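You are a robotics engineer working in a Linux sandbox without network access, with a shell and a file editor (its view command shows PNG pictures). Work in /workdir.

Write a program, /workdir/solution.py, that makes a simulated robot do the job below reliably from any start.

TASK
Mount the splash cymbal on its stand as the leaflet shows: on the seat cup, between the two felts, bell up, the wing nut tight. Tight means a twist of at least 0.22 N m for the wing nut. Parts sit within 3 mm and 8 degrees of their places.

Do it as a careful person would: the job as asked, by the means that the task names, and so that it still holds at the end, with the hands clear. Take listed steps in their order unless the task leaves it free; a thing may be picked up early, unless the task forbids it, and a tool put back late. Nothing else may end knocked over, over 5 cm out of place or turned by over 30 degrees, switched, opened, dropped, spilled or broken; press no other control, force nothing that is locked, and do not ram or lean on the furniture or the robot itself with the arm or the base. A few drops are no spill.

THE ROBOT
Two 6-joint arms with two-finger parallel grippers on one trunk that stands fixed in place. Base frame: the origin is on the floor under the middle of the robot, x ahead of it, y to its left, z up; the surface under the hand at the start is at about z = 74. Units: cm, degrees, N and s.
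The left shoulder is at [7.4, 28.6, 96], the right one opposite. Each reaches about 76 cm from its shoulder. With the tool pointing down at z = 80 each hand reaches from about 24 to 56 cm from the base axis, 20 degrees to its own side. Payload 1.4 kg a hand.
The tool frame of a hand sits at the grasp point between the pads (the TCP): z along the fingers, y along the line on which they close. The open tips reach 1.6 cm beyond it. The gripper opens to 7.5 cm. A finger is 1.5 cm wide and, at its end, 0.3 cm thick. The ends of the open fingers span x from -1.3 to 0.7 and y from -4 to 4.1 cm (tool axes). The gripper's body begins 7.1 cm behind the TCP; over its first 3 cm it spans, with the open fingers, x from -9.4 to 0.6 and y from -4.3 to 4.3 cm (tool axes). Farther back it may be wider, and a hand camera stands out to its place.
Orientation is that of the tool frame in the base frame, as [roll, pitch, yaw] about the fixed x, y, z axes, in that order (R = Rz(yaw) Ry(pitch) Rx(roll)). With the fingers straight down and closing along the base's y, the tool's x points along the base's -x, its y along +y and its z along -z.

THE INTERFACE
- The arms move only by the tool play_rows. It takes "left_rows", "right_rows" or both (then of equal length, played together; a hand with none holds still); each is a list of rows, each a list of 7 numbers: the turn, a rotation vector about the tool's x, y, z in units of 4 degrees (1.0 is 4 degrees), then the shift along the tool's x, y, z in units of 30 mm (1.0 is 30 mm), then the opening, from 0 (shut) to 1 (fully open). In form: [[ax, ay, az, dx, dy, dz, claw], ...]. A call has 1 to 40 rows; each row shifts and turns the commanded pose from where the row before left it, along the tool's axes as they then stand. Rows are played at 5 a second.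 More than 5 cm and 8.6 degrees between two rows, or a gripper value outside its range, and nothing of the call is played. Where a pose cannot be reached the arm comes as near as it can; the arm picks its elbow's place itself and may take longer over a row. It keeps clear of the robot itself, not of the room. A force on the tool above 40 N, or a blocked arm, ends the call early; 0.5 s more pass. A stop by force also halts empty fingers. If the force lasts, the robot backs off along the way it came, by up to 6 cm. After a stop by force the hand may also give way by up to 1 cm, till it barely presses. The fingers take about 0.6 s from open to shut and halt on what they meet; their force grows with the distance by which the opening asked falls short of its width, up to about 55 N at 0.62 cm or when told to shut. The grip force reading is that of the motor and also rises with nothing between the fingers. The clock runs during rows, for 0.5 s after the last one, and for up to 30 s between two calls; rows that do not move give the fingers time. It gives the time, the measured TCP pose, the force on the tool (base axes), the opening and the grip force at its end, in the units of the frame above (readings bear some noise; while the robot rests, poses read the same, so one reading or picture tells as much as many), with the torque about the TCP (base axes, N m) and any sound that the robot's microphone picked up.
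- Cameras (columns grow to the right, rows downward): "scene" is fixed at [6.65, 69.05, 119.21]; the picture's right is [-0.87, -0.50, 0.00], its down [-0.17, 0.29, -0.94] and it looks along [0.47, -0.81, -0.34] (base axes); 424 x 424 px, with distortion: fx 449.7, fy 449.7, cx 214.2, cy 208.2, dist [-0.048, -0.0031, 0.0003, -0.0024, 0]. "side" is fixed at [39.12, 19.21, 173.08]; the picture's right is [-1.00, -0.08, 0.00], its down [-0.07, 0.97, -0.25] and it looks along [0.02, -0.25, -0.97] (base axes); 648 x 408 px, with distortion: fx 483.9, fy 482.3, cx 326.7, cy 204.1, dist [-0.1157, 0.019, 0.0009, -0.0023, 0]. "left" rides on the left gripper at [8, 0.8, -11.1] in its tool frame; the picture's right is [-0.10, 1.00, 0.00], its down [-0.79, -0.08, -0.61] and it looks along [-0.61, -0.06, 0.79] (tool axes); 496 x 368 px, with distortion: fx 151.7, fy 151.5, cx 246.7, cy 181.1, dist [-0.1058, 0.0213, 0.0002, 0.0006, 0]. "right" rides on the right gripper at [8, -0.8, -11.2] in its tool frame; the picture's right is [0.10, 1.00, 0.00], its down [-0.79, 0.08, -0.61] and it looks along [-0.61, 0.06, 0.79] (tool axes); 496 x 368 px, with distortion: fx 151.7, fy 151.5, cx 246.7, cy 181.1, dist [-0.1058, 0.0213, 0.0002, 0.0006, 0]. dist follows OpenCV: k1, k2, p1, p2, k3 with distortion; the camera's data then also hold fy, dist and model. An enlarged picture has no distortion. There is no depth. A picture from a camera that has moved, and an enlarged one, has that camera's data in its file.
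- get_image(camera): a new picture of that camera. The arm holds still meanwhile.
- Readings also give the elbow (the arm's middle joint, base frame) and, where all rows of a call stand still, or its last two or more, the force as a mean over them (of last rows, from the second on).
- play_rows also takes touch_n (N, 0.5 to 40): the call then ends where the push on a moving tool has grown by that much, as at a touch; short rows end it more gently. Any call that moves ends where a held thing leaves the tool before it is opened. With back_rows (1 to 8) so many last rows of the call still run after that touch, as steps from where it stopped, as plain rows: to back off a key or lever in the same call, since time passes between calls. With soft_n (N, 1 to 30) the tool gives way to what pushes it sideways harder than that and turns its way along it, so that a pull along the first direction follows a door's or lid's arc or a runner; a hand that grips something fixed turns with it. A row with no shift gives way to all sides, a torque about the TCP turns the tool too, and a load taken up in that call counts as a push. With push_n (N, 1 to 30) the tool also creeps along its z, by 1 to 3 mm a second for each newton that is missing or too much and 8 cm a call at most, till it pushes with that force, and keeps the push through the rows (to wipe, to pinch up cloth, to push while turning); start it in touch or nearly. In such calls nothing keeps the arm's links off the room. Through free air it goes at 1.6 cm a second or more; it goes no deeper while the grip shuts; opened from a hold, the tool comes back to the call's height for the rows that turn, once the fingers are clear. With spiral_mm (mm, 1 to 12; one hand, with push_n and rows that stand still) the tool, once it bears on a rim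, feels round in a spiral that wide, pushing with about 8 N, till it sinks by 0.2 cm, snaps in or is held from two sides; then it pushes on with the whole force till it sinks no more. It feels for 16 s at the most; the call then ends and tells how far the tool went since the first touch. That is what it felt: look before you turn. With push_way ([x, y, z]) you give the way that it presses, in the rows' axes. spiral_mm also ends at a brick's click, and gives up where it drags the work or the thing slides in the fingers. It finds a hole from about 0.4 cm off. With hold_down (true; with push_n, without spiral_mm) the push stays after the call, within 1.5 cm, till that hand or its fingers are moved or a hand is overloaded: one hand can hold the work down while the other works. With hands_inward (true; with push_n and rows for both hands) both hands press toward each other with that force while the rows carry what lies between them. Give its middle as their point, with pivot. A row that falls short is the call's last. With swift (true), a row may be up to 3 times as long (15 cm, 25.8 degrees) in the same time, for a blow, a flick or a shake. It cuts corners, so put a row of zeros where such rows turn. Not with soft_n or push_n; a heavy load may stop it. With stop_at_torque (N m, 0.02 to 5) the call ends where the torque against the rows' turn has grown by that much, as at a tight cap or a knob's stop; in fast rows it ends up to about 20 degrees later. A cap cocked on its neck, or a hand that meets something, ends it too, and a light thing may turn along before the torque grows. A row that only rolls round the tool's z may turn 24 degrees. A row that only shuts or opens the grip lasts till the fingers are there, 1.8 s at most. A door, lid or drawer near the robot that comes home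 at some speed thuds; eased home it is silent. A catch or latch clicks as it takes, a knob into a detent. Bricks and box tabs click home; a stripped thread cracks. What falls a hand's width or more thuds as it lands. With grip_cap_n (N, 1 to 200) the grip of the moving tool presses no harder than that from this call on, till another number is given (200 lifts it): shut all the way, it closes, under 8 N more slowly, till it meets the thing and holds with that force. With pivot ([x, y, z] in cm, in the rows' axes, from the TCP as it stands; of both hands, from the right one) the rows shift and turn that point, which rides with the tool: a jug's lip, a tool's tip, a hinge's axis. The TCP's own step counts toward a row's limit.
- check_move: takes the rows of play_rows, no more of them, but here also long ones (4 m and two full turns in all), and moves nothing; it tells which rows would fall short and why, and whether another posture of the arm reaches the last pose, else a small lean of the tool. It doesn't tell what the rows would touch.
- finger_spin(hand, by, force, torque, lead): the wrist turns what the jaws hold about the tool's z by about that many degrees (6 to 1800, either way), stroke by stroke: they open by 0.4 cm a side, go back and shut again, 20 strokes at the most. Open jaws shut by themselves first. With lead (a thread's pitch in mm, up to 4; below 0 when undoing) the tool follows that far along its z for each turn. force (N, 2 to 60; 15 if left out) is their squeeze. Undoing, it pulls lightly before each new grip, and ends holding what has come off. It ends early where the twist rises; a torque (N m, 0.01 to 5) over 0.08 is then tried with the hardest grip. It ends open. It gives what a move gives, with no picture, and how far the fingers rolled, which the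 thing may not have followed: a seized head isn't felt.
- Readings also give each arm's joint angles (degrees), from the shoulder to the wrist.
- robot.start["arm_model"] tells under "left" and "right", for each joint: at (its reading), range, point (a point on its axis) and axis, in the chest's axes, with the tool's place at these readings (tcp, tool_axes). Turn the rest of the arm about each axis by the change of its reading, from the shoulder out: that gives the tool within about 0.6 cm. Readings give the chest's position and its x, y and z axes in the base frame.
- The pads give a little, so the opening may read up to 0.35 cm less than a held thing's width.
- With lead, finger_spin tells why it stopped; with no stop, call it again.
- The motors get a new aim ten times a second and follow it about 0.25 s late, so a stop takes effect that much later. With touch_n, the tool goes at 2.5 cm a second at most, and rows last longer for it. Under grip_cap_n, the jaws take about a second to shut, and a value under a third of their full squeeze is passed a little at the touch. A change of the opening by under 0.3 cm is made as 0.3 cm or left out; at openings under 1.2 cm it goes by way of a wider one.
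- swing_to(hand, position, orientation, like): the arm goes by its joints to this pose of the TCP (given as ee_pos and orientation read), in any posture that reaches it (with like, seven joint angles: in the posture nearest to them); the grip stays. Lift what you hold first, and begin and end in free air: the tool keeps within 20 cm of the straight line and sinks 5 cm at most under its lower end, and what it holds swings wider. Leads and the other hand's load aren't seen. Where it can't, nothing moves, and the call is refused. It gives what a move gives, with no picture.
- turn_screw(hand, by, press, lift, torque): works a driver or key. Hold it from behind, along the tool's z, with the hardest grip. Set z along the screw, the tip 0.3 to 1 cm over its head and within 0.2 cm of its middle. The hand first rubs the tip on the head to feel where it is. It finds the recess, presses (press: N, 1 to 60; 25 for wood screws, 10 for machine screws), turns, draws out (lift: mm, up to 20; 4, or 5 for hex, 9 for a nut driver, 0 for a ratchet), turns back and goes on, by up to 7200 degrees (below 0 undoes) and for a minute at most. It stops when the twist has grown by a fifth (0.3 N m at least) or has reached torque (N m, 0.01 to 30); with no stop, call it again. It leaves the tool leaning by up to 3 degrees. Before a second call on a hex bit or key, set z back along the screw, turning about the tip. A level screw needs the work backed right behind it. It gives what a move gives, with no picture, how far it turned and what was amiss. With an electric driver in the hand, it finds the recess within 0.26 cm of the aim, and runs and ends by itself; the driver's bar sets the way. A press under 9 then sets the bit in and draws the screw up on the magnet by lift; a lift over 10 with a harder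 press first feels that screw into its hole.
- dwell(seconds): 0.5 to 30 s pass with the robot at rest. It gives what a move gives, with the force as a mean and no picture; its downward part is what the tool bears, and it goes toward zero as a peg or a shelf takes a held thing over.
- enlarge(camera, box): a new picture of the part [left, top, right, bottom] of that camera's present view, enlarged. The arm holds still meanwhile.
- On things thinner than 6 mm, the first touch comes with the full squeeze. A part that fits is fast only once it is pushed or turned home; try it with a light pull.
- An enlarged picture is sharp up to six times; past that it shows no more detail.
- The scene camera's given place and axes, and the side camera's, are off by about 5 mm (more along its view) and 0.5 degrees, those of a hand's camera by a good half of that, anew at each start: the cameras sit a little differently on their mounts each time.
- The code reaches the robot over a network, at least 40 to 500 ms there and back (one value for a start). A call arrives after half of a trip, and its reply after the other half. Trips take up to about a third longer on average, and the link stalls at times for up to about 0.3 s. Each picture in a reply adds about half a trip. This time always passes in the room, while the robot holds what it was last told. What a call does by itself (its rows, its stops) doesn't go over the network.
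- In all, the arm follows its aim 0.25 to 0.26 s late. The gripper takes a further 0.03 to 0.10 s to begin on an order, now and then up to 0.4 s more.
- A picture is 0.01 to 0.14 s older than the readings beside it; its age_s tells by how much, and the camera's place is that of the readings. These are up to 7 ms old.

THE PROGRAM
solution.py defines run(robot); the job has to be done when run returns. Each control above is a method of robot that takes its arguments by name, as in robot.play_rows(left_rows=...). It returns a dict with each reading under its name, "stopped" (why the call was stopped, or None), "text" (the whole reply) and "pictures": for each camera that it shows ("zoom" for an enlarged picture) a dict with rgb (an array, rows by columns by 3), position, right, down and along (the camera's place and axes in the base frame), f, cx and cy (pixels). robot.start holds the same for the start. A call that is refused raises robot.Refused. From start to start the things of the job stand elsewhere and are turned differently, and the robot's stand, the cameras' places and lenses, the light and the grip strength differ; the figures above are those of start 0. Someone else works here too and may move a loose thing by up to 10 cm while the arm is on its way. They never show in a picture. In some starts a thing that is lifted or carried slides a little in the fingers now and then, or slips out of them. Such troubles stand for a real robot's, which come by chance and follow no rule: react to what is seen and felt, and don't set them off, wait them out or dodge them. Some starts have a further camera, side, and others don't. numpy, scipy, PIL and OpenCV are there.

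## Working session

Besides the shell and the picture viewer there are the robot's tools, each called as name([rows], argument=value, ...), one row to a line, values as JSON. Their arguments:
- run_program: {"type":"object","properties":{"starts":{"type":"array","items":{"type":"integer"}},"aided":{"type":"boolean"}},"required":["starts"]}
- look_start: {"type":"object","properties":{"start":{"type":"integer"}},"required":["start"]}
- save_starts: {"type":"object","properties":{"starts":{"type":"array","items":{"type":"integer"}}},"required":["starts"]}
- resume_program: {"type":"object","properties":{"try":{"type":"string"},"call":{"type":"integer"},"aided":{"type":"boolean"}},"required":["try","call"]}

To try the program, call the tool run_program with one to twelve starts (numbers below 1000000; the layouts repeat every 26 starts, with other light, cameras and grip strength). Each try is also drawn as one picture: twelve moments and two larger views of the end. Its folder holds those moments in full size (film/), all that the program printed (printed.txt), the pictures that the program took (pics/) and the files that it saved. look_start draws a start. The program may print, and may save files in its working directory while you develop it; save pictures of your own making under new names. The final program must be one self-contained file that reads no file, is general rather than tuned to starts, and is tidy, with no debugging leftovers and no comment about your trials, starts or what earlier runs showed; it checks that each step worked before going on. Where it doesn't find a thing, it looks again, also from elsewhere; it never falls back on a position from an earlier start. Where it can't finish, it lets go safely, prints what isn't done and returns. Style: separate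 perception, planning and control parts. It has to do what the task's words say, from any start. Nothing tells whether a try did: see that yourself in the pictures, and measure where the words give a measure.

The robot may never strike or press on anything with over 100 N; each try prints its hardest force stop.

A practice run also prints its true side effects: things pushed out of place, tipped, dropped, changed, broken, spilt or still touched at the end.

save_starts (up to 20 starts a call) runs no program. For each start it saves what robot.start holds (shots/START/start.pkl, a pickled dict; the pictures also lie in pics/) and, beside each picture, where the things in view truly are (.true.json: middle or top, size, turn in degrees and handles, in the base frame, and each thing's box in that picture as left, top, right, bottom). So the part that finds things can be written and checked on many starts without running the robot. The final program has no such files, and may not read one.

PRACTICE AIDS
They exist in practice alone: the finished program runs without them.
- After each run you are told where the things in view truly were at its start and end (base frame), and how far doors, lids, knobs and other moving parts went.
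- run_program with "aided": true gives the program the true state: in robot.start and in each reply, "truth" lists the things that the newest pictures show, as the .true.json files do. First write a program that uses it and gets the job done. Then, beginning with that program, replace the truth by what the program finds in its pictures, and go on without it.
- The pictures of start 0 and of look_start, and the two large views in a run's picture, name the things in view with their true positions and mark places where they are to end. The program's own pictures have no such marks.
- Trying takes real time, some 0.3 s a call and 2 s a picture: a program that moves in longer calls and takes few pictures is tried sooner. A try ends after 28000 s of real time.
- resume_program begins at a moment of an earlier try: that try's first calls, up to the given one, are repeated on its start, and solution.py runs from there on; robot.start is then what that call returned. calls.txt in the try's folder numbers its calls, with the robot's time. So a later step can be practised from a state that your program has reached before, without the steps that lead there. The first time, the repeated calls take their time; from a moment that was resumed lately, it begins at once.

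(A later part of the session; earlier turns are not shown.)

```bash
cd /workdir && cat src/c_fitting.py src/d_scene.py
```

```text
# ======================================================================================
# Perception: fitting outlines to pictures
# ======================================================================================

RANDOM = np.random.default_rng(0)
LOOKS = {  # how the log colour steps on the way out of a body
    "grey": np.array([0.5, 0.5, -1]),
    "brass": np.array([-0.5, -0.5, 1]),
    "dark": np.ones(3) / 3,
    "red": np.array([-1.0, 1, 0]),
}


def log_colour(rgb):
    return np.log(rgb + np.float32(14))


def camera_pose(picture):
    axes = np.array([picture["right"], picture["down"], picture["along"]], float).T
    return Pose(picture["position"], turn(turn_of(axes)))


class View:
    """A picture from a camera that is mounted on a thing."""

    def __init__(self, picture, carrier, mount):
        self.rgb = np.asarray(picture["rgb"], np.float32)
        self.carrier, self.mount = carrier, mount
        self.f = np.array([picture["f"], picture.get("fy", picture["f"])])
        self.centre = np.array([picture["cx"], picture["cy"]])
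        self.dist = np.array(picture.get("dist", np.zeros(5)), float)
        self.size = np.array(self.rgb.shape[1::-1])

    @property
    def pose(self):
        return self.carrier.pose @ self.mount

    def project(self, x):
        q = self.pose.into(x)
        u, v = (q[..., i] / np.maximum(q[..., 2], 1e-3) for i in (0, 1))
        k1, k2, p1, p2, k3 = self.dist
        r2 = np.minimum(u * u + v * v, 25)
        gain = 1 + r2 * (k1 + r2 * (k2 + r2 * k3))
        bent = [u * gain + 2 * p1 * u * v + p2 * (r2 + 2 * u * u), v * gain + p1 * (r2 + 2 * v * v) + 2 * p2 * u * v]
        return np.stack(bent, -1) * self.f + self.centre

    def shows(self, x, cover):
        """Which of the points are in the picture and not behind one of the covering things."""
        uv = self.project(x)
        seen = ((uv > 2) & (uv < self.size - 3)).all(-1)
        for thing in cover:
            seen[seen] = ~thing.hides(self.pose.p, x[seen])
        return seen

    def sample(self, uv):
        uv = uv.astype(np.float32)
        return cv2.remap(self.rgb, uv[..., 0], uv[..., 1], cv2.INTER_LINEAR, borderMode=cv2.BORDER_REPLICATE)


class Trace:
    """The visible contour of one thing in one view, with the picture's edges across it."""

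    def __init__(self, view, thing, cover=()):
        self.view, self.thing = view, thing
        eye = view.pose.p
        spacing = 3.5 * max(length(thing.pose.p - eye), 8) / view.f[0]
        pieces = [piece for solid in thing.solids for piece in solid.contour(thing.local(eye), spacing)]
        x, tangent, outward = (np.vstack([piece[i] for piece in pieces]) for i in range(3))
        x, tangent, outward = thing.pose.out(x * thing.scale), tangent @ thing.pose.R.T, outward @ thing.pose.R.T
        keep = view.shows(x + 0.02 * unit(outward), [thing, *cover])
        self.x, self.uv = x[keep], view.project(x[keep])
        self.looks = np.concatenate([np.full(len(piece[0]), piece[3]) for piece in pieces])[keep]
        slope = np.stack([(view.project(self.x + 1e-3 * e) - self.uv) / 1e-3 for e in np.eye(3)], -1)
        self.along = unit(np.einsum("nij,nj->ni", slope, tangent[keep]))
        self.across = self.along[:, ::-1] * [1, -1]
        self.across[np.einsum("ni,nij,nj->n", self.across, slope, outward[keep]) < 0] *= -1
        self.slope = np.einsum("ni,nij->nj", self.across, slope)
        self.good = np.zeros(len(self.x), bool)

    def jacobian(self, body):
        """Pixels across the contour for each shift and turn of a body."""
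        sign = (body is self.thing) - (body is self.view.carrier)
        return sign * np.c_[self.slope, np.cross(self.x - body.pose.p, self.slope)]

    def colours(self, offsets):
        """Colours at offsets across the contour, smoothed along it."""
        uv = self.uv[:, None] + offsets[..., None] * self.across[:, None]
        span = np.clip(self.view.f[0] / 220, 1.2, 3.6)
        return np.mean([self.view.sample(uv + k * self.along[:, None]) for k in np.linspace(-span, span, 5)], axis=0)

    def response(self, reach):
        """Edge strength at the offsets -reach..reach, in half pixels."""
        c = log_colour(self.colours(np.arange(-2 * reach - 3, 2 * reach + 4) / 2))
        step = (c[:, 6:] + c[:, 5:-1] + c[:, 4:-2] - c[:, 2:-4] - c[:, 1:-5] - c[:, :-6]) / 3
        strength = np.sqrt((step ** 2).mean(2))
        for look, weights in LOOKS.items():
            strength[self.looks == look] = np.maximum(step[self.looks == look] @ weights, 0)
        return strength

    def edges(self, reach):
        """The offset of the likeliest edge at each point, and how far it can be trusted."""
        strength = self.response(reach + 2)
        offsets = np.arange(strength.shape[1]) / 2 - reach - 2
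        strength *= (strength >= maximum_filter1d(strength, 5, axis=1)) & (abs(offsets) <= reach)
        best = (np.sqrt(strength) * np.exp(-(offsets / reach) ** 2)).argmax(1)
        offset, peak = offsets[best], strength[np.arange(len(best)), best]
        for _ in range(2):
            light = self.colours(offset[:, None] + np.linspace(-2, 2, 9)) ** 2.2
            jump = light[:, -1] - light[:, 0]
            share = np.einsum("nsc,nc->n", light - light[:, :1], jump) / ((jump ** 2).sum(1) + 1e-6)
            offset = offset + np.clip(2 - (share - 0.5) / 2, -0.6, 0.6)
        return offset, np.clip((peak - 0.02) / 0.12, 0, 1)


def search(body, sigma, traces, count=600):
    """Move a body to where its contours lie best on edges, within about 2.5 sigma; gives a score."""
    traces = [trace for trace in traces if len(trace.x)]
    if not traces:
        return 0.0
    J = np.vstack([trace.jacobian(body) for trace in traces]) * sigma
    reach = int(np.clip(2.5 * np.percentile(length(J), 90), 4, 70))
    strength = np.vstack([trace.response(reach) for trace in traces])
    strength = strength / (strength + 0.15)
    strength = np.pad(strength - 0.7 * gaussian_filter1d(strength, 16, axis=1), ((0, 0), (1, 1)))
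    pool, scale = np.zeros((1, 6)), 1.1
    for width in np.geomspace(max(reach / 7, 1), 0.7, 7):
        soft = gaussian_filter1d(maximum_filter1d(strength, int(2 * width) * 2 + 1, axis=1), width, axis=1)
        soft[:, [0, -1]] = 0
        first = len(pool) == 1
        scatter = np.linalg.inv(np.eye(6) / scale ** 2 + (0 if first else J.T @ J / len(J) / (2 * width) ** 2))
        parents = pool[RANDOM.integers(len(pool), size=3 * count if first else count)]
        pool = np.vstack([pool, parents + RANDOM.normal(size=parents.shape) @ np.linalg.cholesky(scatter).T])
        columns = np.clip(np.rint(2 * (pool @ J.T + reach)).astype(int) + 1, 0, soft.shape[1] - 1)
        score = soft[np.arange(len(J)), columns].mean(1) - 0.003 * (pool ** 2).sum(1)
        pool, scale = pool[np.argsort(-score)[:30]], scale * 0.7
    body.pose = body.pose.moved(pool[0] * sigma)
    return score.max()


def refine(priors, make_traces, reaches=(5, 3, 2)):
    """Robust least squares over the poses of several bodies, given as {body: (pose, sigma)}."""
    stiffness = np.concatenate([sigma for _, sigma in priors.values()]) ** -2.0
    for reach in reaches:
        traces = [trace for trace in make_traces() if len(trace.x)]
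        if not traces:
            return [], np.diag(1 / stiffness)
        J = np.vstack([np.hstack([trace.jacobian(body) for body in priors]) for trace in traces])
        offset, trust = (np.concatenate(column) for column in zip(*[trace.edges(reach) for trace in traces]))
        strain = np.concatenate([body.pose.minus(pose) for body, (pose, _) in priors.items()])
        step = np.zeros(len(strain))
        for width in np.geomspace(reach, max(reach / 3, 0.8), 6):
            weight = trust / (1 + ((offset - J @ step) / width) ** 2) ** 2
            information = J.T @ (weight[:, None] * J) + np.diag(stiffness)
            step = np.linalg.solve(information, J.T @ (weight * offset) - stiffness * strain)
        for body, change in zip(priors, step.reshape(-1, 6)):
            body.pose = body.pose.moved(change)
    good = (abs(offset - J @ step) < 1.2) & (trust > 0.25)
    for trace, share in zip(traces, np.split(good, np.cumsum([len(trace.x) for trace in traces]))):
        trace.good = share
    return traces, np.linalg.inv(information)


def agreement(traces, thing=None):
    """The share of an outline that lies on edges; a short outline counts for less."""
    good = [trace.good for trace in traces if thing in (None, trace.thing)]
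    return sum(g.sum() for g in good) / max(sum(len(g) for g in good), 40)


# ======================================================================================
# Perception: the scene
# ======================================================================================

SEEN = 0.5  # the least agreement with which a thing counts as seen


def wide_view(arm):
    return View(arm.robot.get_image(camera=arm.side)["pictures"][arm.side], arm.hand, arm.mount)


def enlarged_view(arm, wide, middle, half_width):
    half = wide.size * np.clip(half_width / wide.size[0], 1 / 12, 1 / 2)
    middle = np.clip(middle, half, wide.size - half)
    box = [float(v) for v in (*(middle - half), *(middle + half))]
    return View(arm.robot.enlarge(camera=arm.side, box=box)["pictures"]["zoom"], arm.hand, arm.mount)


def close_view(arm, wide, point, radius):
    """An enlarged picture of a ball round a point."""
    rim = wide.project(point + circle(radius, 0, 4) @ wide.pose.R.T)
    middle = wide.project(point)
    return enlarged_view(arm, wide, middle, (abs(rim - middle).max(0) * wide.size[0] / wide.size).max())


def calibrate_camera(arm, wide):
    """Find where the hand's camera truly sits, from the outline of the open fingers."""
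    view = enlarged_view(arm, wide, wide.project(arm.pose.out([-1, 0, 0])), wide.size[0] / 8)
    camera, fingers = Thing([], arm.mount), Thing(finger_wires(arm.OPENING))
    view.carrier, view.mount = camera, Pose()
    sigma = spread(0.25, 0.3)
    search(camera, sigma, [Trace(view, fingers)])
    traces, _ = refine({camera: (arm.mount, sigma)}, lambda: [Trace(view, fingers)], (6, 3, 2))
    if agreement(traces) >= SEEN:
        arm.mount = wide.mount = camera.pose
        arm.calibrated = True


def plan_view(view, xs, ys, z, cover):
    """A picture laid out on a level plane: the cells' places, their colours, which are seen."""
    cells = np.stack(np.meshgrid(xs, ys, [z], indexing="ij"), -1)[:, :, 0]
    return cells, view.sample(view.project(cells)), view.shows(cells, cover)


def blobs(image, size):
    """High where an image has a round bright patch, low along lines."""
    a, b, c = (-gaussian_filter(image, size, order) * size ** 2 for order in ((2, 0), (1, 1), (0, 2)))
    return (a + c) / 2 - np.hypot((a - c) / 2, b)


def board_in(view):
    """Roughly where a view puts the grey board."""
    cells, colours, seen = plan_view(view, np.arange(15, 80), np.arange(-60, 61), BOARD_Z, [view.carrier])
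    grey = -log_colour(colours) @ LOOKS["grey"]
    grey = np.clip(grey - np.median(grey[seen]) - 0.15, -0.15, 0.15) * seen
    offsets = np.stack(np.mgrid[-32:33, -32:33], -1)
    fits = []
    for yaw in range(-90, 90, 4):
        beyond = (abs(offsets @ yawed(yaw)[:2, :2]) - BOARD_HALF).max(-1)
        template = (beyond < 4) * np.where(beyond < 0, 1.0, -1.0)
        score = cv2.filter2D(grey, -1, template, borderType=cv2.BORDER_CONSTANT)
        fits.append((score.max(), yaw, score.argmax()))
    _, yaw, cell = max(fits)
    return Pose(cells.reshape(-1, 3)[cell], yawed(yaw))


def resting_poses(part, spot, level):
    """For each way in which a part can rest at a spot, its poses all round."""
    for tilt, roll in part.kind.rests:
        R = Rotation.from_euler("XZ", [tilt, roll], degrees=True).as_matrix()
        lowest = Thing(part.solids, Pose(R=R)).points()[:, 2].min()
        pose = Pose([*(spot - R[:, 2] * min(part.kind.height / 2, 1.0))[:2], level - lowest], R)
        yield [pose.turned(yawed(yaw), spot) for yaw in range(0, 360 if tilt else 180 if part.kind is NUT else 1, 20)]


class Scene:
    """What is known of the things; the board is the reference for every other pose."""

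    def __init__(self, arms):
        self.arms = arms
        self.board, self.stand = Thing(BOARD), Part(STAND)
        self.parts = [Part(kind, seat) for kind, seat in STACK]
        self.fixtures = []

    def bodies(self):
        return [part for part in (self.stand, *self.parts) if part.known]

    def cover(self, thing):
        return [other for other in self.bodies() + [arm.hand for arm in self.arms] if other is not thing]

    def landmarks(self):
        return [self.board] + [self.stand] * self.stand.known

    def on_rod(self, height):
        return self.stand.pose.p + height * UP

    def beyond_board(self, x):
        return (abs(self.board.pose.into(x)[..., :2]) - BOARD_HALF).max(-1)

    def ground(self, x):
        return BOARD_Z - BOARD_THICKNESS * (self.beyond_board(x) > 0.4)

    def traces(self, views, things):
        return [Trace(view, thing, self.cover(thing)) for view in views for thing in things]

    def find_board(self, views):
        """Place the board, and both hands against it, from a wide view of each hand."""
        priors = {arm.hand: (arm.pose, arm.bias.sigma()) for arm in self.arms}
        apparent = [board_in(view) for view in views]
        self.board.pose = apparent[0]
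        for view, pose in zip(views, apparent):
            view.carrier.pose = self.board.pose @ pose.inv() @ view.carrier.pose
            for sigma in spread(1.5, 2.0), spread(0.7, 1.0), spread(0.3, 0.4):
                search(view.carrier, sigma, self.traces([view], [self.board]))
        priors[self.board] = (self.board.pose, spread([8, 8, 0], [0, 0, 20]))
        traces, covariance = refine(priors, lambda: self.traces(views, [self.board]), (5, 5, 3, 3, 2))
        found = all(agreement([t for t in traces if t.view is view]) >= SEEN for view in views)
        for arm in self.arms:
            seen, arm.hand.pose = arm.pose, priors[arm.hand][0]
            if found:
                arm.observe(seen, np.diag(spread(0.1, 0.15) ** 2))
        return found

    def look(self, arm):
        """A wide picture, with the hand's pose corrected by the board and the stand."""
        wide = wide_view(arm)
        guess, stand, sigma = arm.pose, self.stand.pose, np.hypot(arm.bias.sigma(), spread(0.1, 0.15))
        search(arm.hand, sigma, self.traces([wide], self.landmarks()))
        priors = {arm.hand: (guess, 2 * sigma), self.stand: (stand, spread([0.08, 0.08, 0], 0))}
        traces, covariance = refine(priors, lambda: self.traces([wide], self.landmarks()))
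        seen, arm.hand.pose = arm.pose, guess
        if agreement(traces, self.board) < SEEN:
            self.stand.pose = stand
            return wide
        arm.observe(seen, covariance[:6, :6])
        in_sight = sum(len(trace.x) for trace in traces if trace.thing is self.stand) > 40
        if in_sight and agreement(traces, self.stand) < SEEN / 2:
            self.stand.known = False
        self.restack()
        return wide

    def restack(self):
        for part in self.parts:
            if part.mounted:
                part.pose = Pose(self.on_rod(part.pose.p[2] - BOARD_Z), part.pose.R)

    def locate(self, part, views, sigma):
        """Refine a part's pose; gives the share of its outline that the pictures bear out."""
        guess = part.pose
        search(part, sigma, self.traces(views, [part]))
        search(part, sigma / 3, self.traces(views, [part]), 200)
        return agreement(refine({part: (guess, 2 * sigma)}, lambda: self.traces(views, [part]))[0])

    def best_of(self, part, views, groups, sigma):
        """Put a part at the best of some guesses, the first group being the likeliest; gives its agreement."""
        fine = []
        for poses in groups:
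            rough = []
            for part.pose in poses:
                rough.append((search(part, sigma, self.traces(views, [part]), 100 + 600 // len(poses)), part.pose))
            handicap = 0.05 if fine else 0
            for _, part.pose in sorted(rough, key=lambda fit: -fit[0])[:2]:
                fine.append((self.locate(part, views, sigma / 2) - handicap, part.pose))
        score, part.pose = max(fine, key=lambda fit: fit[0])
        return score

    def spots(self, part, view, level):
        """Places at a level where something of the part's colour and size stands out, likeliest first."""
        cell = part.kind.radius / 7
        x, y, _ = self.board.pose.p
        xs, ys = np.arange(x - 26, x + LEAFLET_GAP, cell), np.arange(y - 44, y + 44, cell)
        cells, colours, seen = plan_view(view, xs, ys, level, self.cover(part))
        eye, tones = view.pose.p, log_colour(colours)
        beyond = self.beyond_board(eye + (cells - eye) * (eye[2] - BOARD_Z) / (eye[2] - level))
        on_board = beyond < 0
        if part.kind.look in LOOKS:
            board, table = (np.median(tones[seen & region], axis=0) for region in (on_board, ~on_board))
            cue = (np.where(on_board[..., None], board, table) - tones) @ LOOKS[part.kind.look]
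        else:
            cue = 2 * length(tones - gaussian_filter(tones, (2, 2, 0)))
            seen &= (beyond < -0.3) | (beyond > 1.5)
        score = blobs(np.maximum(cue, 0) * binary_erosion(seen, iterations=3), 4.5) * np.where(on_board, 1, 0.7)
        peaks = (score == maximum_filter(score, 13)) & (score > 0.025)
        return cells[peaks][np.argsort(-score[peaks])]

    def find(self, part, arm, wide):
        """Look for a part in a wide view and check the likely spots in enlarged ones."""
        kind = part.kind
        raised = PEG_HEIGHT if kind is CYMBAL else 0
        slack = 0.2 + 0.15 * kind.radius
        part.known, best = False, (0, part.pose)
        for spot in self.spots(part, wide, BOARD_Z + raised + min(kind.height / 2, 0.9))[:4]:
            view = close_view(arm, wide, spot, 1.5 * kind.radius + 1)
            poses = resting_poses(part, spot, self.ground(spot) + raised)
            score = self.best_of(part, [view], poses, spread([slack, slack, 0.03], [1, 1, 7]))
            if score > max(best[0], SEEN):
                best = score, part.pose
            if score > SEEN + 0.15:
                break
        part.known, part.pose = best[0] > 0, best[1]
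        if part.known:
            part.origin = part.pose.p
        if part.known and kind is CYMBAL:
            self.fixtures = [Thing(PEG, Pose(part.pose.p - raised * UP))]
        if part.known and kind is STAND:
            part.pose = Pose([*part.pose.p[:2], BOARD_Z])
            self.restack()
        return part.known

    def find_on_rod(self, part, arms):
        """Look for a part that was let go on the rod, and note whether it lies on its seat."""
        R = yawed(bearing(part.pose.R[:, 0]))
        if part.kind is NUT:
            place = self.on_rod(np.clip(part.pose.p[2] - BOARD_Z, part.seat, ROD_TOP))
            groups = [[Pose(place, yawed(yaw) @ R) for yaw in yaws] for yaws in ([0], range(20, 180, 20))]
        else:
            heights = np.arange(part.seat, ROD_TOP - part.kind.hole, 0.4)
            groups = [[Pose(self.on_rod(height), R) for height in some] for some in (heights[:1], heights[1:])]
        part.pose, part.mounted = groups[0][0], False
        part.known = self.gauge(part, arms, groups)
        miss = part.pose.p - self.on_rod(ROD_TOP if part.kind is NUT else part.seat)
        leeway = 2 if part.kind is NUT else 1  # a nut on its thread must never be lifted
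        part.mounted = part.known and max(length(miss[:2]) / 0.6, miss[2] / 0.3, part.pose.tilt() / 8) < leeway

    def confirm(self, part, arm, wide):
        """Check from close by that a part is still where it was, and refine its pose."""
        view = close_view(arm, wide, part.middle, part.kind.radius + 2)
        part.known = self.locate(part, [view], spread([0.3, 0.3, 0.03], [1, 1, 5])) >= SEEN
        return part.known

    def gauge(self, part, arms, groups=None):
        """Measure a part against the rod with the cameras of some hands; tells whether it is seen."""
        wides = [self.look(arm) for arm in arms]
        top = self.on_rod(ROD_TOP - 1)
        balls = [(part.middle, 9), (top, 2.5)] if part.kind is CYMBAL else [((part.middle + top) / 2, 3.4)]
        closes = [close_view(arm, wide, *ball) for arm, wide in zip(arms, wides) for ball in balls]
        priors = {arm.hand: (arm.pose, spread(0.15, 0.25)) for arm in arms}
        priors[self.stand] = (self.stand.pose, spread([0.05, 0.05, 0], 0))
        groups = groups or [[part.pose]]
        for arm in arms:
            own = [view for view in closes if view.carrier is arm.hand]
            search(arm.hand, spread(0.06, 0.05), self.traces(own, [self.stand]))
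        for sigma in spread(0.12, 2), spread(0.35, 6):
            if self.best_of(part, closes, groups, sigma) >= SEEN:
                break
        priors[part] = (part.pose, spread(0.2, 3))
        traces, covariance = refine(
            priors, lambda: self.traces(wides, self.landmarks()) + self.traces(closes, [self.stand, part]))
        if agreement(traces, part) < SEEN:
            part.pose = groups[0][0]
        gap = self.stand.pose.p - part.pose.p
        for i, arm in enumerate(arms):
            arm.observe(arm.pose, covariance[6 * i:6 * i + 6, 6 * i:6 * i + 6])
        self.stand.pose = Pose([*(part.pose.p + gap)[:2], BOARD_Z])
        self.restack()
        return agreement(traces, part) >= SEEN
```

```bash
cd /workdir && cat src/e_planning.py src/f_arm.py
```

```text
# ======================================================================================
# Planning
# ======================================================================================

LYING = 40  # the tilt from which a part has to be stood up


class Setback(Exception):
    """A step did not work out."""


class Chain:
    """Forward and inverse kinematics of one arm, for many postures at once."""
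    JOINTS = [0, 1, 3, 4, 5, 6]
    STRETCHED = 23  # the elbow's angle at which the arm is all but straight

    def __init__(self, start, side):
        model = start["arm_model"][side]
        chest = Pose(start["chest position"], np.array(start["chest axes"]).T)
        self.home = np.radians(model["at"])[self.JOINTS]
        self.low, self.high = np.radians(model["range"])[self.JOINTS].T
        self.low[2] = np.radians(self.STRETCHED)
        self.points = chest.out(model["point"])[self.JOINTS]
        self.axes = unit(np.array(model["axis"]) @ chest.R.T)[self.JOINTS]
        self.tool = Pose(chest.out(model["tcp"]), turn(turn_of(chest.R @ np.array(model["tool_axes"]).T)))

    def frames(self, q):
        """Tool position, tool axes, Jacobian and joint places for each row of q."""
        q = np.atleast_2d(q)
        R, t = np.tile(np.eye(3), (len(q), 1, 1)), np.zeros((len(q), 3))
        points, axes = [], []
        for point, axis, angle in zip(self.points, self.axes, (q - self.home).T):
            points.append(R @ point + t)
            axes.append(R @ axis)
            R = R @ turn(angle[:, None] * axis)
            t = points[-1] - R @ point
        p, points, axes = R @ self.tool.p + t, np.stack(points, 1), np.stack(axes, 1)
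        jacobian = np.concatenate([np.cross(axes, p[:, None] - points), axes], 2).transpose(0, 2, 1)
        return p, R @ self.tool.R, jacobian, points

    def poses(self, q):
        return [Pose(p, R) for p, R in zip(*self.frames(q)[:2])]

    def solve(self, poses, seed):
        """Joint angles for each pose, and how far they fall short of it."""
        goal_p, goal_R = np.array([a.p for a in poses]), np.array([a.R for a in poses])
        q = np.broadcast_to(seed, (len(poses), 6)).copy()
        weight = np.array([1, 1, 1, 20, 20, 20.0])
        for _ in range(60):
            p, R, jacobian, _ = self.frames(q)
            miss = np.c_[goal_p - p, turn_of(goal_R @ R.transpose(0, 2, 1))] * weight
            if abs(miss).max() < 1e-4:
                break
            Jt = jacobian.transpose(0, 2, 1) * weight
            step = np.linalg.solve(Jt @ Jt.transpose(0, 2, 1) + 0.05 * np.eye(6), Jt @ miss[..., None])[..., 0]
            q = np.clip(q + step / np.maximum(abs(step).max(1, keepdims=True) / 0.3, 1), self.low, self.high)
        return q, np.linalg.norm(miss, axis=1)

    def margin(self, q):
        """Degrees to the nearest joint limit; those of a stretched elbow gain little and count less."""
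        return np.degrees(np.minimum((q - self.low) / [1, 1, 3, 1, 1, 1], self.high - q).min(-1))

    def links(self, q):
        """Points along the forearm and the wrist."""
        joints = self.frames(q)[3]
        return np.hstack([np.linspace(joints[:, i], joints[:, i + 1], n, axis=1) for i, n in ((2, 9), (3, 4), (4, 3))])


def way_in(kind, pose):
    """The poses that lead to a grip; the first is the one to look from."""
    if kind is CYMBAL:
        outside = pose.shifted(-3.5 * pose.R[:, 0] * [1, 1, 0])
        return [outside.shifted(3 * UP), outside, pose]
    return [pose.shifted(4 * UP), pose.shifted(1.2 * UP), pose]


def way_out(kind, pose):
    return way_in(kind, pose)[1::-1] if kind is CYMBAL else [pose.shifted(0.8 * UP - 2.2 * pose.R[:, 2])]


def upright(hand, held, place):
    """The pose to which a hand has to go so that what it holds stands upright at a place."""
    return Pose(place, turn_between(held.R[:, 2], UP) @ held.R) @ held.inv() @ hand


def astride(nut, azimuth, lean):
    """The pose from which a nut on the rod is turned."""
    R = leaning(azimuth, lean)
    return Pose(nut.pose.out(1.4 * UP) - R @ NUT.pad, R)


def cheapest(options, complaint):
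    """The option with the least cost, which is its first entry; gives the other entries."""
    options = [option for option in options if np.isfinite(option[0])]
    if not options:
        raise Setback(complaint)
    return min(options, key=lambda option: option[0])[1:]


class Planner:
    """Chooses hand poses that the arms reach and that keep clear of the scene."""
    CLEAR = 2.5  # room round a travelling hand
    DETOURS = [(0, 0), (5, 0), (11, 0), (18, 0), (0, 6), (6, 7), (13, 9), (21, 9)]  # up, back
    VIEWPOINTS = [(-16, 18, 24, -10, 18), (-5, 25, 20, -25, 25), (-20, 9, 22, 0, 12)]  # from the board; azimuth, lean

    def __init__(self, scene):
        self.scene = scene

    def margins(self, arm, poses):
        """Degrees to the nearest joint limit at each pose; below zero where the arm cannot take it."""
        q, short = arm.joints_for(poses)
        return np.where((short < 0.02) & (self.link_room(arm, q) > 0.3), arm.chain.margin(q), -1)

    def link_room(self, arm, q):
        """The distance from the forearm and the wrist to the things and the table, in each posture."""
        links = arm.chain.links(q)
        things = [self.scene.board, *self.scene.bodies(), *self.scene.fixtures]
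        near = KDTree(np.vstack([thing.points() for thing in things if thing is not arm.load])).query(links)[0]
        return np.min([near, links[..., 2] - BOARD_Z, self.before_leaflet(links)], axis=(0, 2)) - LINK_RADIUS

    def before_leaflet(self, x):
        x = self.scene.board.pose.into(x)
        return LEAFLET_GAP + 0.5 * x[..., 2] - x[..., 0]

    def heights(self, solids, poses):
        corners = np.vstack([solid.points for solid in solids])
        placed = np.array([pose.out(corners) for pose in poses])
        return (placed[..., 2] - self.scene.ground(placed)).min(1)

    def room(self, arm, solids, poses, apart):
        """The distance from some solids to the leaflet and to all things but one, at each pose."""
        things = self.scene.cover(arm.hand) + self.scene.fixtures
        points = np.vstack([thing.points() for thing in things if thing is not apart])
        corners = np.vstack([solid.points for solid in solids])
        leaflet = self.before_leaflet(np.array([pose.out(corners) for pose in poses])).min(1)
        local = np.array([pose.into(points) for pose in poses])
        return np.min([leaflet] + [solid.distance(local).min(1) for solid in solids], axis=0)

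    def crowding(self, arm, legs):
        """By how much a route comes too near to anything; near its ends less room will do."""
        solids = hand_solids(arm.width) + [HAND_CAMERA]
        if arm.load:
            solids.append(Hull(arm.pose.into(arm.load.points())))
        path = np.vstack([np.linspace(a, b, int(np.degrees(abs(b - a).max()) / 3) + 2) for a, b in zip(legs, legs[1:])])
        poses = arm.bias.true_poses(path)
        room = np.min([self.room(arm, solids, poses, arm.load), self.heights(solids, poses),
                       self.link_room(arm, path)], axis=0)
        way = np.r_[0, np.cumsum(length(np.diff([pose.p for pose in poses], axis=0)))]
        needed = np.minimum(room[0] + 0.1 * way, room[-1] + 0.1 * (way[-1] - way)) - 0.1
        return max((np.minimum(needed, self.CLEAR) - room).max(), 0)

    def route(self, arm, goal):
        """Postures that lead to a goal, by way of points above or behind both ends where need be."""
        ends = []
        for pose in arm.pose, goal:
            backward = -unit(pose.R[:, 2] * [1, 1, 0])
            q, short = arm.joints_for([pose.shifted(up * UP + back * backward) for up, back in self.DETOURS])
            ends.append(q[short < 0.02])
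        if short[0] >= 0.02:
            raise Setback(f"the {arm.side} arm does not reach its goal")
        routes = [np.array([arm.q, a, b, ends[1][0]]) for a, b in product([arm.q, *ends[0]], ends[1])]
        efforts = [length(np.diff(legs, axis=0)).sum() for legs in routes]
        best, least = None, np.inf
        for i in np.argsort(efforts):
            if efforts[i] < least and (cost := efforts[i] + 3 * self.crowding(arm, routes[i])) < least:
                best, least = routes[i], cost
        if self.crowding(arm, best) > self.CLEAR - 0.5:
            raise Setback(f"the {arm.side} arm has no clear way")
        return [b for a, b in zip(best, best[1:]) if length(b - a) > 0.003]

    def swivel(self, arm, poses, centre):
        """The middle and the half width of the turns about a vertical axis that keep some poses in reach."""
        yaws = np.arange(0, 360, 5)
        margins = self.margins(arm, [pose.turned(yawed(yaw), centre) for yaw in yaws for pose in poses])
        blocked = yaws[margins.reshape(len(yaws), -1).min(1) < 3]
        gaps = np.diff(np.r_[blocked, blocked[0] + 360])
        return wrapped(blocked[gaps.argmax()] + gaps.max() / 2), gaps.max() / 2 - 5

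    def threading(self, arm, kind, hand, held):
        """The pose that holds a part over the rod, and the half width of the arm's swivel there.

        It lies in the middle of the swivel; for the nut, at the end from which it is screwed on.
        """
        top = self.scene.on_rod(ROD_TOP - kind.hole)
        poses = [upright(hand, held, top + height * UP) for height in (2.2, -kind.depth)]
        middle, half = self.swivel(arm, poses, top)
        return poses[0].turned(yawed(middle + np.clip(half - 5, 0, 50) * (kind is NUT)), top), half

    def grips(self, arm, part, azimuths, leans):
        """Poses that close on a part, each with its cost."""
        kind, solids = part.kind, hand_solids(part.kind.opening) + [HAND_CAMERA]
        axes = [leaning(azimuth, lean, kind.roll * arm.sign) for azimuth, lean in product(azimuths, leans)]
        poses = [Pose(part.hold - R @ kind.pad, R) for R in axes]
        lifts = np.maximum(0.2 - self.heights(solids, poses), 0)
        ways = [way_in(kind, pose.shifted(lift * UP)) for pose, lift in zip(poses, lifts)]
        margins = self.margins(arm, [pose for way in ways for pose in way[::2]]).reshape(-1, 2).min(1)
        for way, lift, margin in zip(ways, lifts, margins):
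            if margin > 2 and lift < 0.5 and (room := self.room(arm, solids, way, part).min()) > 0.15:
                stretch = length(part.hold - arm.chain.points[0])
                yield 3 / np.sqrt(margin) + 2 * max(1.5 - room, 0) + stretch / 30, way[-1]

    def grasp(self, part):
        """The arm and the pose with which an upright part is best taken to the rod."""
        kind, options = part.kind, []
        azimuths = bearing(part.pose.R[:, 0]) + np.array([-90, 90]) if kind is NUT else range(-180, 180, 10)
        for arm, lean in product(self.scene.arms, kind.leans):
            for cost, pose in sorted(self.grips(arm, part, azimuths, [lean]), key=lambda grip: grip[0])[:1]:
                _, half = self.threading(arm, kind, pose, part.gripped(pose))
                narrow = max((60 if kind is NUT else 25) - half, 0) / 10 if half >= 0 else np.inf
                options.append((cost + narrow + abs(lean - kind.leans[0]) / 15, arm, pose))
        return cheapest(options, f"the {kind.name} cannot be gripped")

    def setting_down(self, arm, part, hand, held):
        """Poses that put a part down at its origin, each with its cost.

        A part that leans a little falls upright by itself. One that cannot be stood up at once
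        is laid with its top toward the robot, from where it can.
        """
        solids = hand_solids(part.kind.opening) + [HAND_CAMERA]
        level, leaning_axis = upright(hand, held, part.origin), unit(np.cross(UP, held.R[:, 2]))
        ground = self.scene.ground(part.origin) + PEG_HEIGHT * (part.kind is CYMBAL)
        outward = unit((part.origin - arm.chain.points[0]) * [1, 1, 0])
        poses, costs = [], []
        for tilt, yaw in product((0, 10, 20, 30, held.tilt()), range(0, 360, 15)):
            pose = level.turned(yawed(yaw) @ turn(leaning_axis * np.radians(tilt)), part.origin)
            placed = Thing(part.solids, pose @ hand.inv() @ held)
            poses.append(pose.shifted((ground - placed.points()[:, 2].min()) * UP))
            costs.append(tilt / 10 + (tilt > LYING) * 4 * (1 + placed.pose.R[:, 2] @ outward))
        margins = np.minimum(*(self.margins(arm, [pose.shifted(up * UP) for pose in poses]) for up in (0, 4)))
        for pose, cost, margin, height in zip(poses, costs, margins, self.heights(solids, poses)):
            if margin > 2 and height > 0.05 and (room := self.room(arm, solids, [pose], part)[0]) > 0.15:
                yield cost + 3 / np.sqrt(margin) + 2 * max(1.5 - room, 0) + 3 * max(0.8 - height, 0), pose

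    def righting(self, part):
        """The arm and the pose with which a lying part is best taken to be stood up."""
        azimuth, options = bearing(part.pose.R[:, 2]), []
        for arm in self.scene.arms:
            for cost, pose in [*self.grips(arm, part, [azimuth], (-35, -28, -20, 25)),
                               *self.grips(arm, part, [azimuth + 180], (46, 42))]:
                endings = [ending for ending, _ in self.setting_down(arm, part, pose, part.pose)]
                options.append((cost + min(endings, default=np.inf), arm, pose))
        return cheapest(options, f"the {part.kind.name} cannot be stood up")

    def strokes(self, nut):
        """The arm, the lean and the range of azimuths with which the nut is best turned."""
        options = []
        for arm, lean in product(self.scene.arms, (33, 40, 47)):
            pose = astride(nut, 0, lean)
            middle, half = self.swivel(arm, [pose.shifted(up * UP) for up in (-1.2, 1.8)], nut.pose.p)
            if half >= 50 and self.margins(arm, [astride(nut, middle, lean).shifted(3 * UP)])[0] > 2:
                options.append((lean / 7 + max(70 - half, 0) / 10, arm, lean, middle - 45, middle + min(half, 55)))
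        return cheapest(options, "the wing nut is out of reach")

    def post(self, arm):
        """From where a hand watches the other one work at the rod."""
        place = self.scene.on_rod(ROD_TOP) + [-2, 19 * arm.sign, 4]
        poses = [Pose(place, leaning(-15 * arm.sign, lean)) for lean in (28, 38, 48)]
        return poses[np.minimum(self.margins(arm, poses), 8).argmax()]

    def viewpoints(self, part):
        arms = sorted(self.scene.arms, key=lambda arm: length(arm.chain.points[0] - part.pose.p))
        for (x, y, z, azimuth, lean), arm in product(self.VIEWPOINTS, arms):
            pose = Pose(self.scene.board.pose.p + [x, y * arm.sign, z], leaning(azimuth * arm.sign, lean))
            if self.margins(arm, [pose])[0] > 2:
                yield arm, pose

    @staticmethod
    def rest(arm):
        return Pose([28, 36 * arm.sign, 100], leaning(0, 18))


# ======================================================================================
# Control: the arms
# ======================================================================================

class Bias:
    """Kalman filter for how the true hand pose differs from what the motors read.

    State: joint offsets, a steady pose offset, and a local one that fades as the arm moves on.
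    """
    SAG = np.radians([0, 0.54, 0, 2.5, 0, 0]) / 30
    LOCAL = spread(0.13, 0.2) ** 2

    def __init__(self, chain, q):
        self.chain, self.q = chain, q
        self.x = np.zeros(18)
        joints = np.radians([0.8, 0.7, 0.5, 2.6, 1.1, 2.0])
        mix = np.eye(18)
        mix[6:9, :6] = -chain.frames(q)[2][0, :3]
        self.P = mix @ np.diag(np.r_[joints ** 2, spread(0.5, 0.4) ** 2, self.LOCAL]) @ mix.T

    def joint_offsets(self, q):
        p, R, jacobian, _ = self.chain.frames(q)
        lever = jacobian[:, 2] + np.cross(jacobian[:, 3:].transpose(0, 2, 1), -15 * R[:, None, :, 2])[..., 2]
        return self.x[:6] - self.SAG * lever

    def true_poses(self, q):
        return [pose.moved(self.x[6:12] + self.x[12:]) for pose in self.chain.poses(q + self.joint_offsets(q))]

    def joints_for(self, poses, seed):
        offset = self.x[6:12] + self.x[12:]
        q, short = self.chain.solve([pose.moved(-offset) for pose in poses], seed)
        return q - self.joint_offsets(q), short

    def advance(self, q):
        keep = np.exp(-np.linalg.norm(q - self.q) / 0.6 - 0.02)
        fade = np.r_[np.ones(12), np.full(6, keep)]
        self.q, self.x = q, fade * self.x
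        self.P = self.P * np.outer(fade, fade) + np.diag(np.r_[np.zeros(12), self.LOCAL * (1 - keep ** 2)])

    def sensitivity(self):
        return np.c_[self.chain.frames(self.q + self.x[:6])[2][0], np.eye(6), np.eye(6)]

    def sigma(self):
        H = self.sensitivity()
        return np.sqrt(np.diag(H @ self.P @ H.T))

    def observe(self, pose, covariance):
        H = self.sensitivity()
        gain = self.P @ H.T @ np.linalg.inv(H @ self.P @ H.T + covariance)
        start, self.P = self.x, self.P - gain @ H @ self.P
        for _ in range(3):
            self.x = start + gain @ (pose.minus(self.true_poses(self.q)[0]) + H @ (self.x - start))


class Friction:
    """Each joint trails its aim by centre + BAND * direction; the centre is learnt while it moves."""
    BAND = np.radians([0.14, 0.85, 0.44, 0.35, 0.32, 0.35])

    def __init__(self):
        self.centre, self.doubt = np.zeros(6), np.full(6, 5.0)

    def lag(self, direction):
        return self.centre + self.BAND * direction

    def learn(self, lag, direction, moved):
        surprise = lag - self.lag(direction)
        sliding = (direction != 0) & ((abs(moved) > np.radians(0.08)) | (surprise * direction > 0))
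        self.doubt += 5 * min(length(moved), 0.5) + 0.05
        gain = sliding * self.doubt / (self.doubt + 1)
        self.centre += gain * surprise
        self.doubt *= 1 - gain


class Arm:
    """One arm with its gripper; poses are true ones, as the pictures tell them."""
    OPENING = 7.5
    STIFFNESS = np.array([80, 80, 80, 12, 10, 10])  # of the joints, N m per radian

    def __init__(self, robot, side):
        self.robot, self.side, self.sign = robot, side, 1 if side == "left" else -1
        self.chain = Chain(robot.start, side)
        self.friction = Friction()
        self.reply = robot.start
        self.q = self.read_joints()
        self.bias = Bias(self.chain, self.q)
        self.hand = Thing([])
        self.calibrated = False
        self.mount = self.read_pose().inv() @ camera_pose(robot.start["pictures"][side])
        self.aim, self.aim_q = self.read_pose(), self.q
        self.direction = np.zeros(6)
        self.claw = 1.0
        self.load = None
        self.update(robot.start)

    def reading(self, name):
        return self.reply[f"{self.side}_{name}"]

    @property
    def width(self):
        return self.reading("width")

    @property
    def pose(self):
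        return self.hand.pose

    def read_pose(self):
        turned = Rotation.from_euler("xyz", self.reading("orientation"), degrees=True)
        return Pose(self.reading("ee_pos"), turned.as_matrix())

    def read_joints(self):
        """The joints' readings, refined by that of the pose."""
        q = np.radians(self.reading("joint angles"))[Chain.JOINTS]
        p, R, jacobian, _ = (column[0] for column in self.chain.frames(q))
        weight = np.radians(0.03) / spread(0.012, 0.04)
        J = jacobian * weight[:, None]
        return q + np.linalg.solve(J.T @ J + np.eye(6), J.T @ (weight * self.read_pose().minus(Pose(p, R))))

    def update(self, reply):
        self.reply = reply
        self.q = self.read_joints()
        self.bias.advance(self.q)
        self.hand.solids = hand_solids(self.width)
        self.place_hand(self.bias.true_poses(self.q)[0])

    def place_hand(self, pose):
        if self.load is not None:
            self.load.pose = pose @ self.hand.pose.inv() @ self.load.pose
        self.hand.pose = pose

    def observe(self, pose, covariance):
        self.bias.observe(pose, covariance + np.diag(spread(0.005, 0.02) ** 2))
        self.place_hand(self.bias.true_poses(self.q)[0])

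    def joints_for(self, poses, nearby=False):
        return self.bias.joints_for(poses, self.q if nearby else self.chain.home)

    def play(self, rows, **options):
        """Play rows; tells what cut them short, if anything did."""
        for first in range(0, len(rows), 40):
            reply = self.robot.play_rows(**{self.side + "_rows": rows[first:first + 40]}, **options)
            self.update(reply)
            if trouble := reply["stopped"] or "out of reach" in reply["text"] and "a pose was out of reach":
                self.aim, self.aim_q, self.direction = self.read_pose(), self.q, np.zeros(6)
                return trouble
        return ""

    def row_to(self, aim):
        """Rows that take the commanded pose to aim, each within the allowed step."""
        step = self.aim.inv() @ aim
        turning = turn_of(step.R)
        n = int(max(np.linalg.norm(step.p) / 4.5, np.degrees(np.linalg.norm(turning)) / 8)) + 1
        self.aim = aim
        return [[*map(float, np.degrees(turning) / n / 4), *map(float, step.p @ turn(turning * k / n) / n / 3),
                 float(self.claw)] for k in range(n)]

    def command(self, aims):
        """Run through joint aims; a stop, a shortfall or the loss of the load is a setback."""
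        trouble = self.play([row for aim in self.chain.poses(np.array([*aims, aims[-1]])) for row in self.row_to(aim)])
        part = self.load
        if part and part.known and ("left the tool" in trouble or self.width < min(part.kind.widths[0] / 2, 0.3)):
            part.known, trouble = False, f"the {part.kind.name} left the fingers"
        if trouble:
            raise Setback(trouble)

    def follow(self, path, free=True):
        """Run through joint postures, leading each joint by its friction."""
        before = last = self.q
        aims = []
        for q in path:
            moving = abs(q - last) > np.radians(0.03)
            self.direction = np.where(moving, np.sign(q - last), self.direction)
            self.aim_q = np.where(moving, q + self.friction.lag(self.direction), self.aim_q)
            last = np.where(moving, q, last)
            aims.append(np.clip(self.aim_q, self.chain.low + 0.01, self.chain.high - 0.01))
        self.command(aims)
        if free:
            self.friction.learn(self.aim_q - self.q, self.direction, self.q - before)

    @staticmethod
    def easing(steps):
        return (1 - np.cos(np.linspace(0, np.pi, int(1.5 * steps) + 3)[1:])) / 2

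    def travel(self, q):
        """Go to a posture by the joints."""
        reach = length(self.chain.poses(q)[0].p - self.read_pose().p)
        steps = self.easing(max(np.degrees(abs(q - self.q).max()) / 5, reach / 2.5))
        self.follow(self.q + steps[:, None] * (q - self.q))

    def trace(self, poses, free=True):
        path, short = self.joints_for(poses, nearby=True)
        if short.max() > 0.3:
            raise Setback(f"the {self.side} arm does not reach a pose")
        self.follow(path, free)

    def move(self, pose, free=True):
        """Go to a pose along a straight line; free tells that nothing is touched on the way."""
        way = pose.minus(self.pose)
        steps = self.easing(max(length(way[:3]) / 1.5, np.degrees(length(way[3:])) / 4))
        self.trace([self.pose.moved(s * way) for s in steps], free)

    def settle(self, pose, within, tries=4):
        """Move to a pose and take out what the friction leaves over."""
        for _ in range(tries):
            miss = pose.minus(self.pose)
            if length(miss[:3]) > within or np.degrees(length(miss[3:])) > 10 * within:
                self.move(pose)

    def press(self, poses, point, pushes):
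        """Run through poses while pushing down on a point, by aiming the soft joints beyond them."""
        path = self.joints_for(poses, nearby=True)[0]
        forces = -np.outer(pushes, UP)
        wrenches = np.c_[forces, np.cross(point - np.array([pose.p for pose in poses]), forces)] / 100
        self.follow(path + np.einsum("nij,ni->nj", self.chain.frames(path)[2], wrenches) / self.STIFFNESS, False)

    def relax(self):
        """Stop pushing: aim at where the arm is."""
        aims = np.linspace(self.aim_q, self.q, 4)[1:]
        self.aim_q, self.direction = self.q, np.zeros(6)
        self.command(aims)

    def grip(self, width, force=200):
        self.claw = width / self.OPENING
        for _ in range(3):
            if not self.play([[0, 0, 0, 0, 0, 0, float(self.claw)]] * 2, grip_cap_n=force):
                break

    def take(self, part):
        """Shut on a part; tells whether the fingers met what they should."""
        self.grip(0, part.kind.squeeze)
        if not part.kind.widths[0] < self.width < part.kind.widths[1]:
            return False
        self.load, part.pose = part, part.gripped(self.pose)
        if part.kind is FELT:
            part.scale = np.array([1, self.width / (2 * FELT.radius), 1])
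        return True

    def unload(self):
        part, self.load = self.load, None
        part.scale = np.ones(3)
        return part
```

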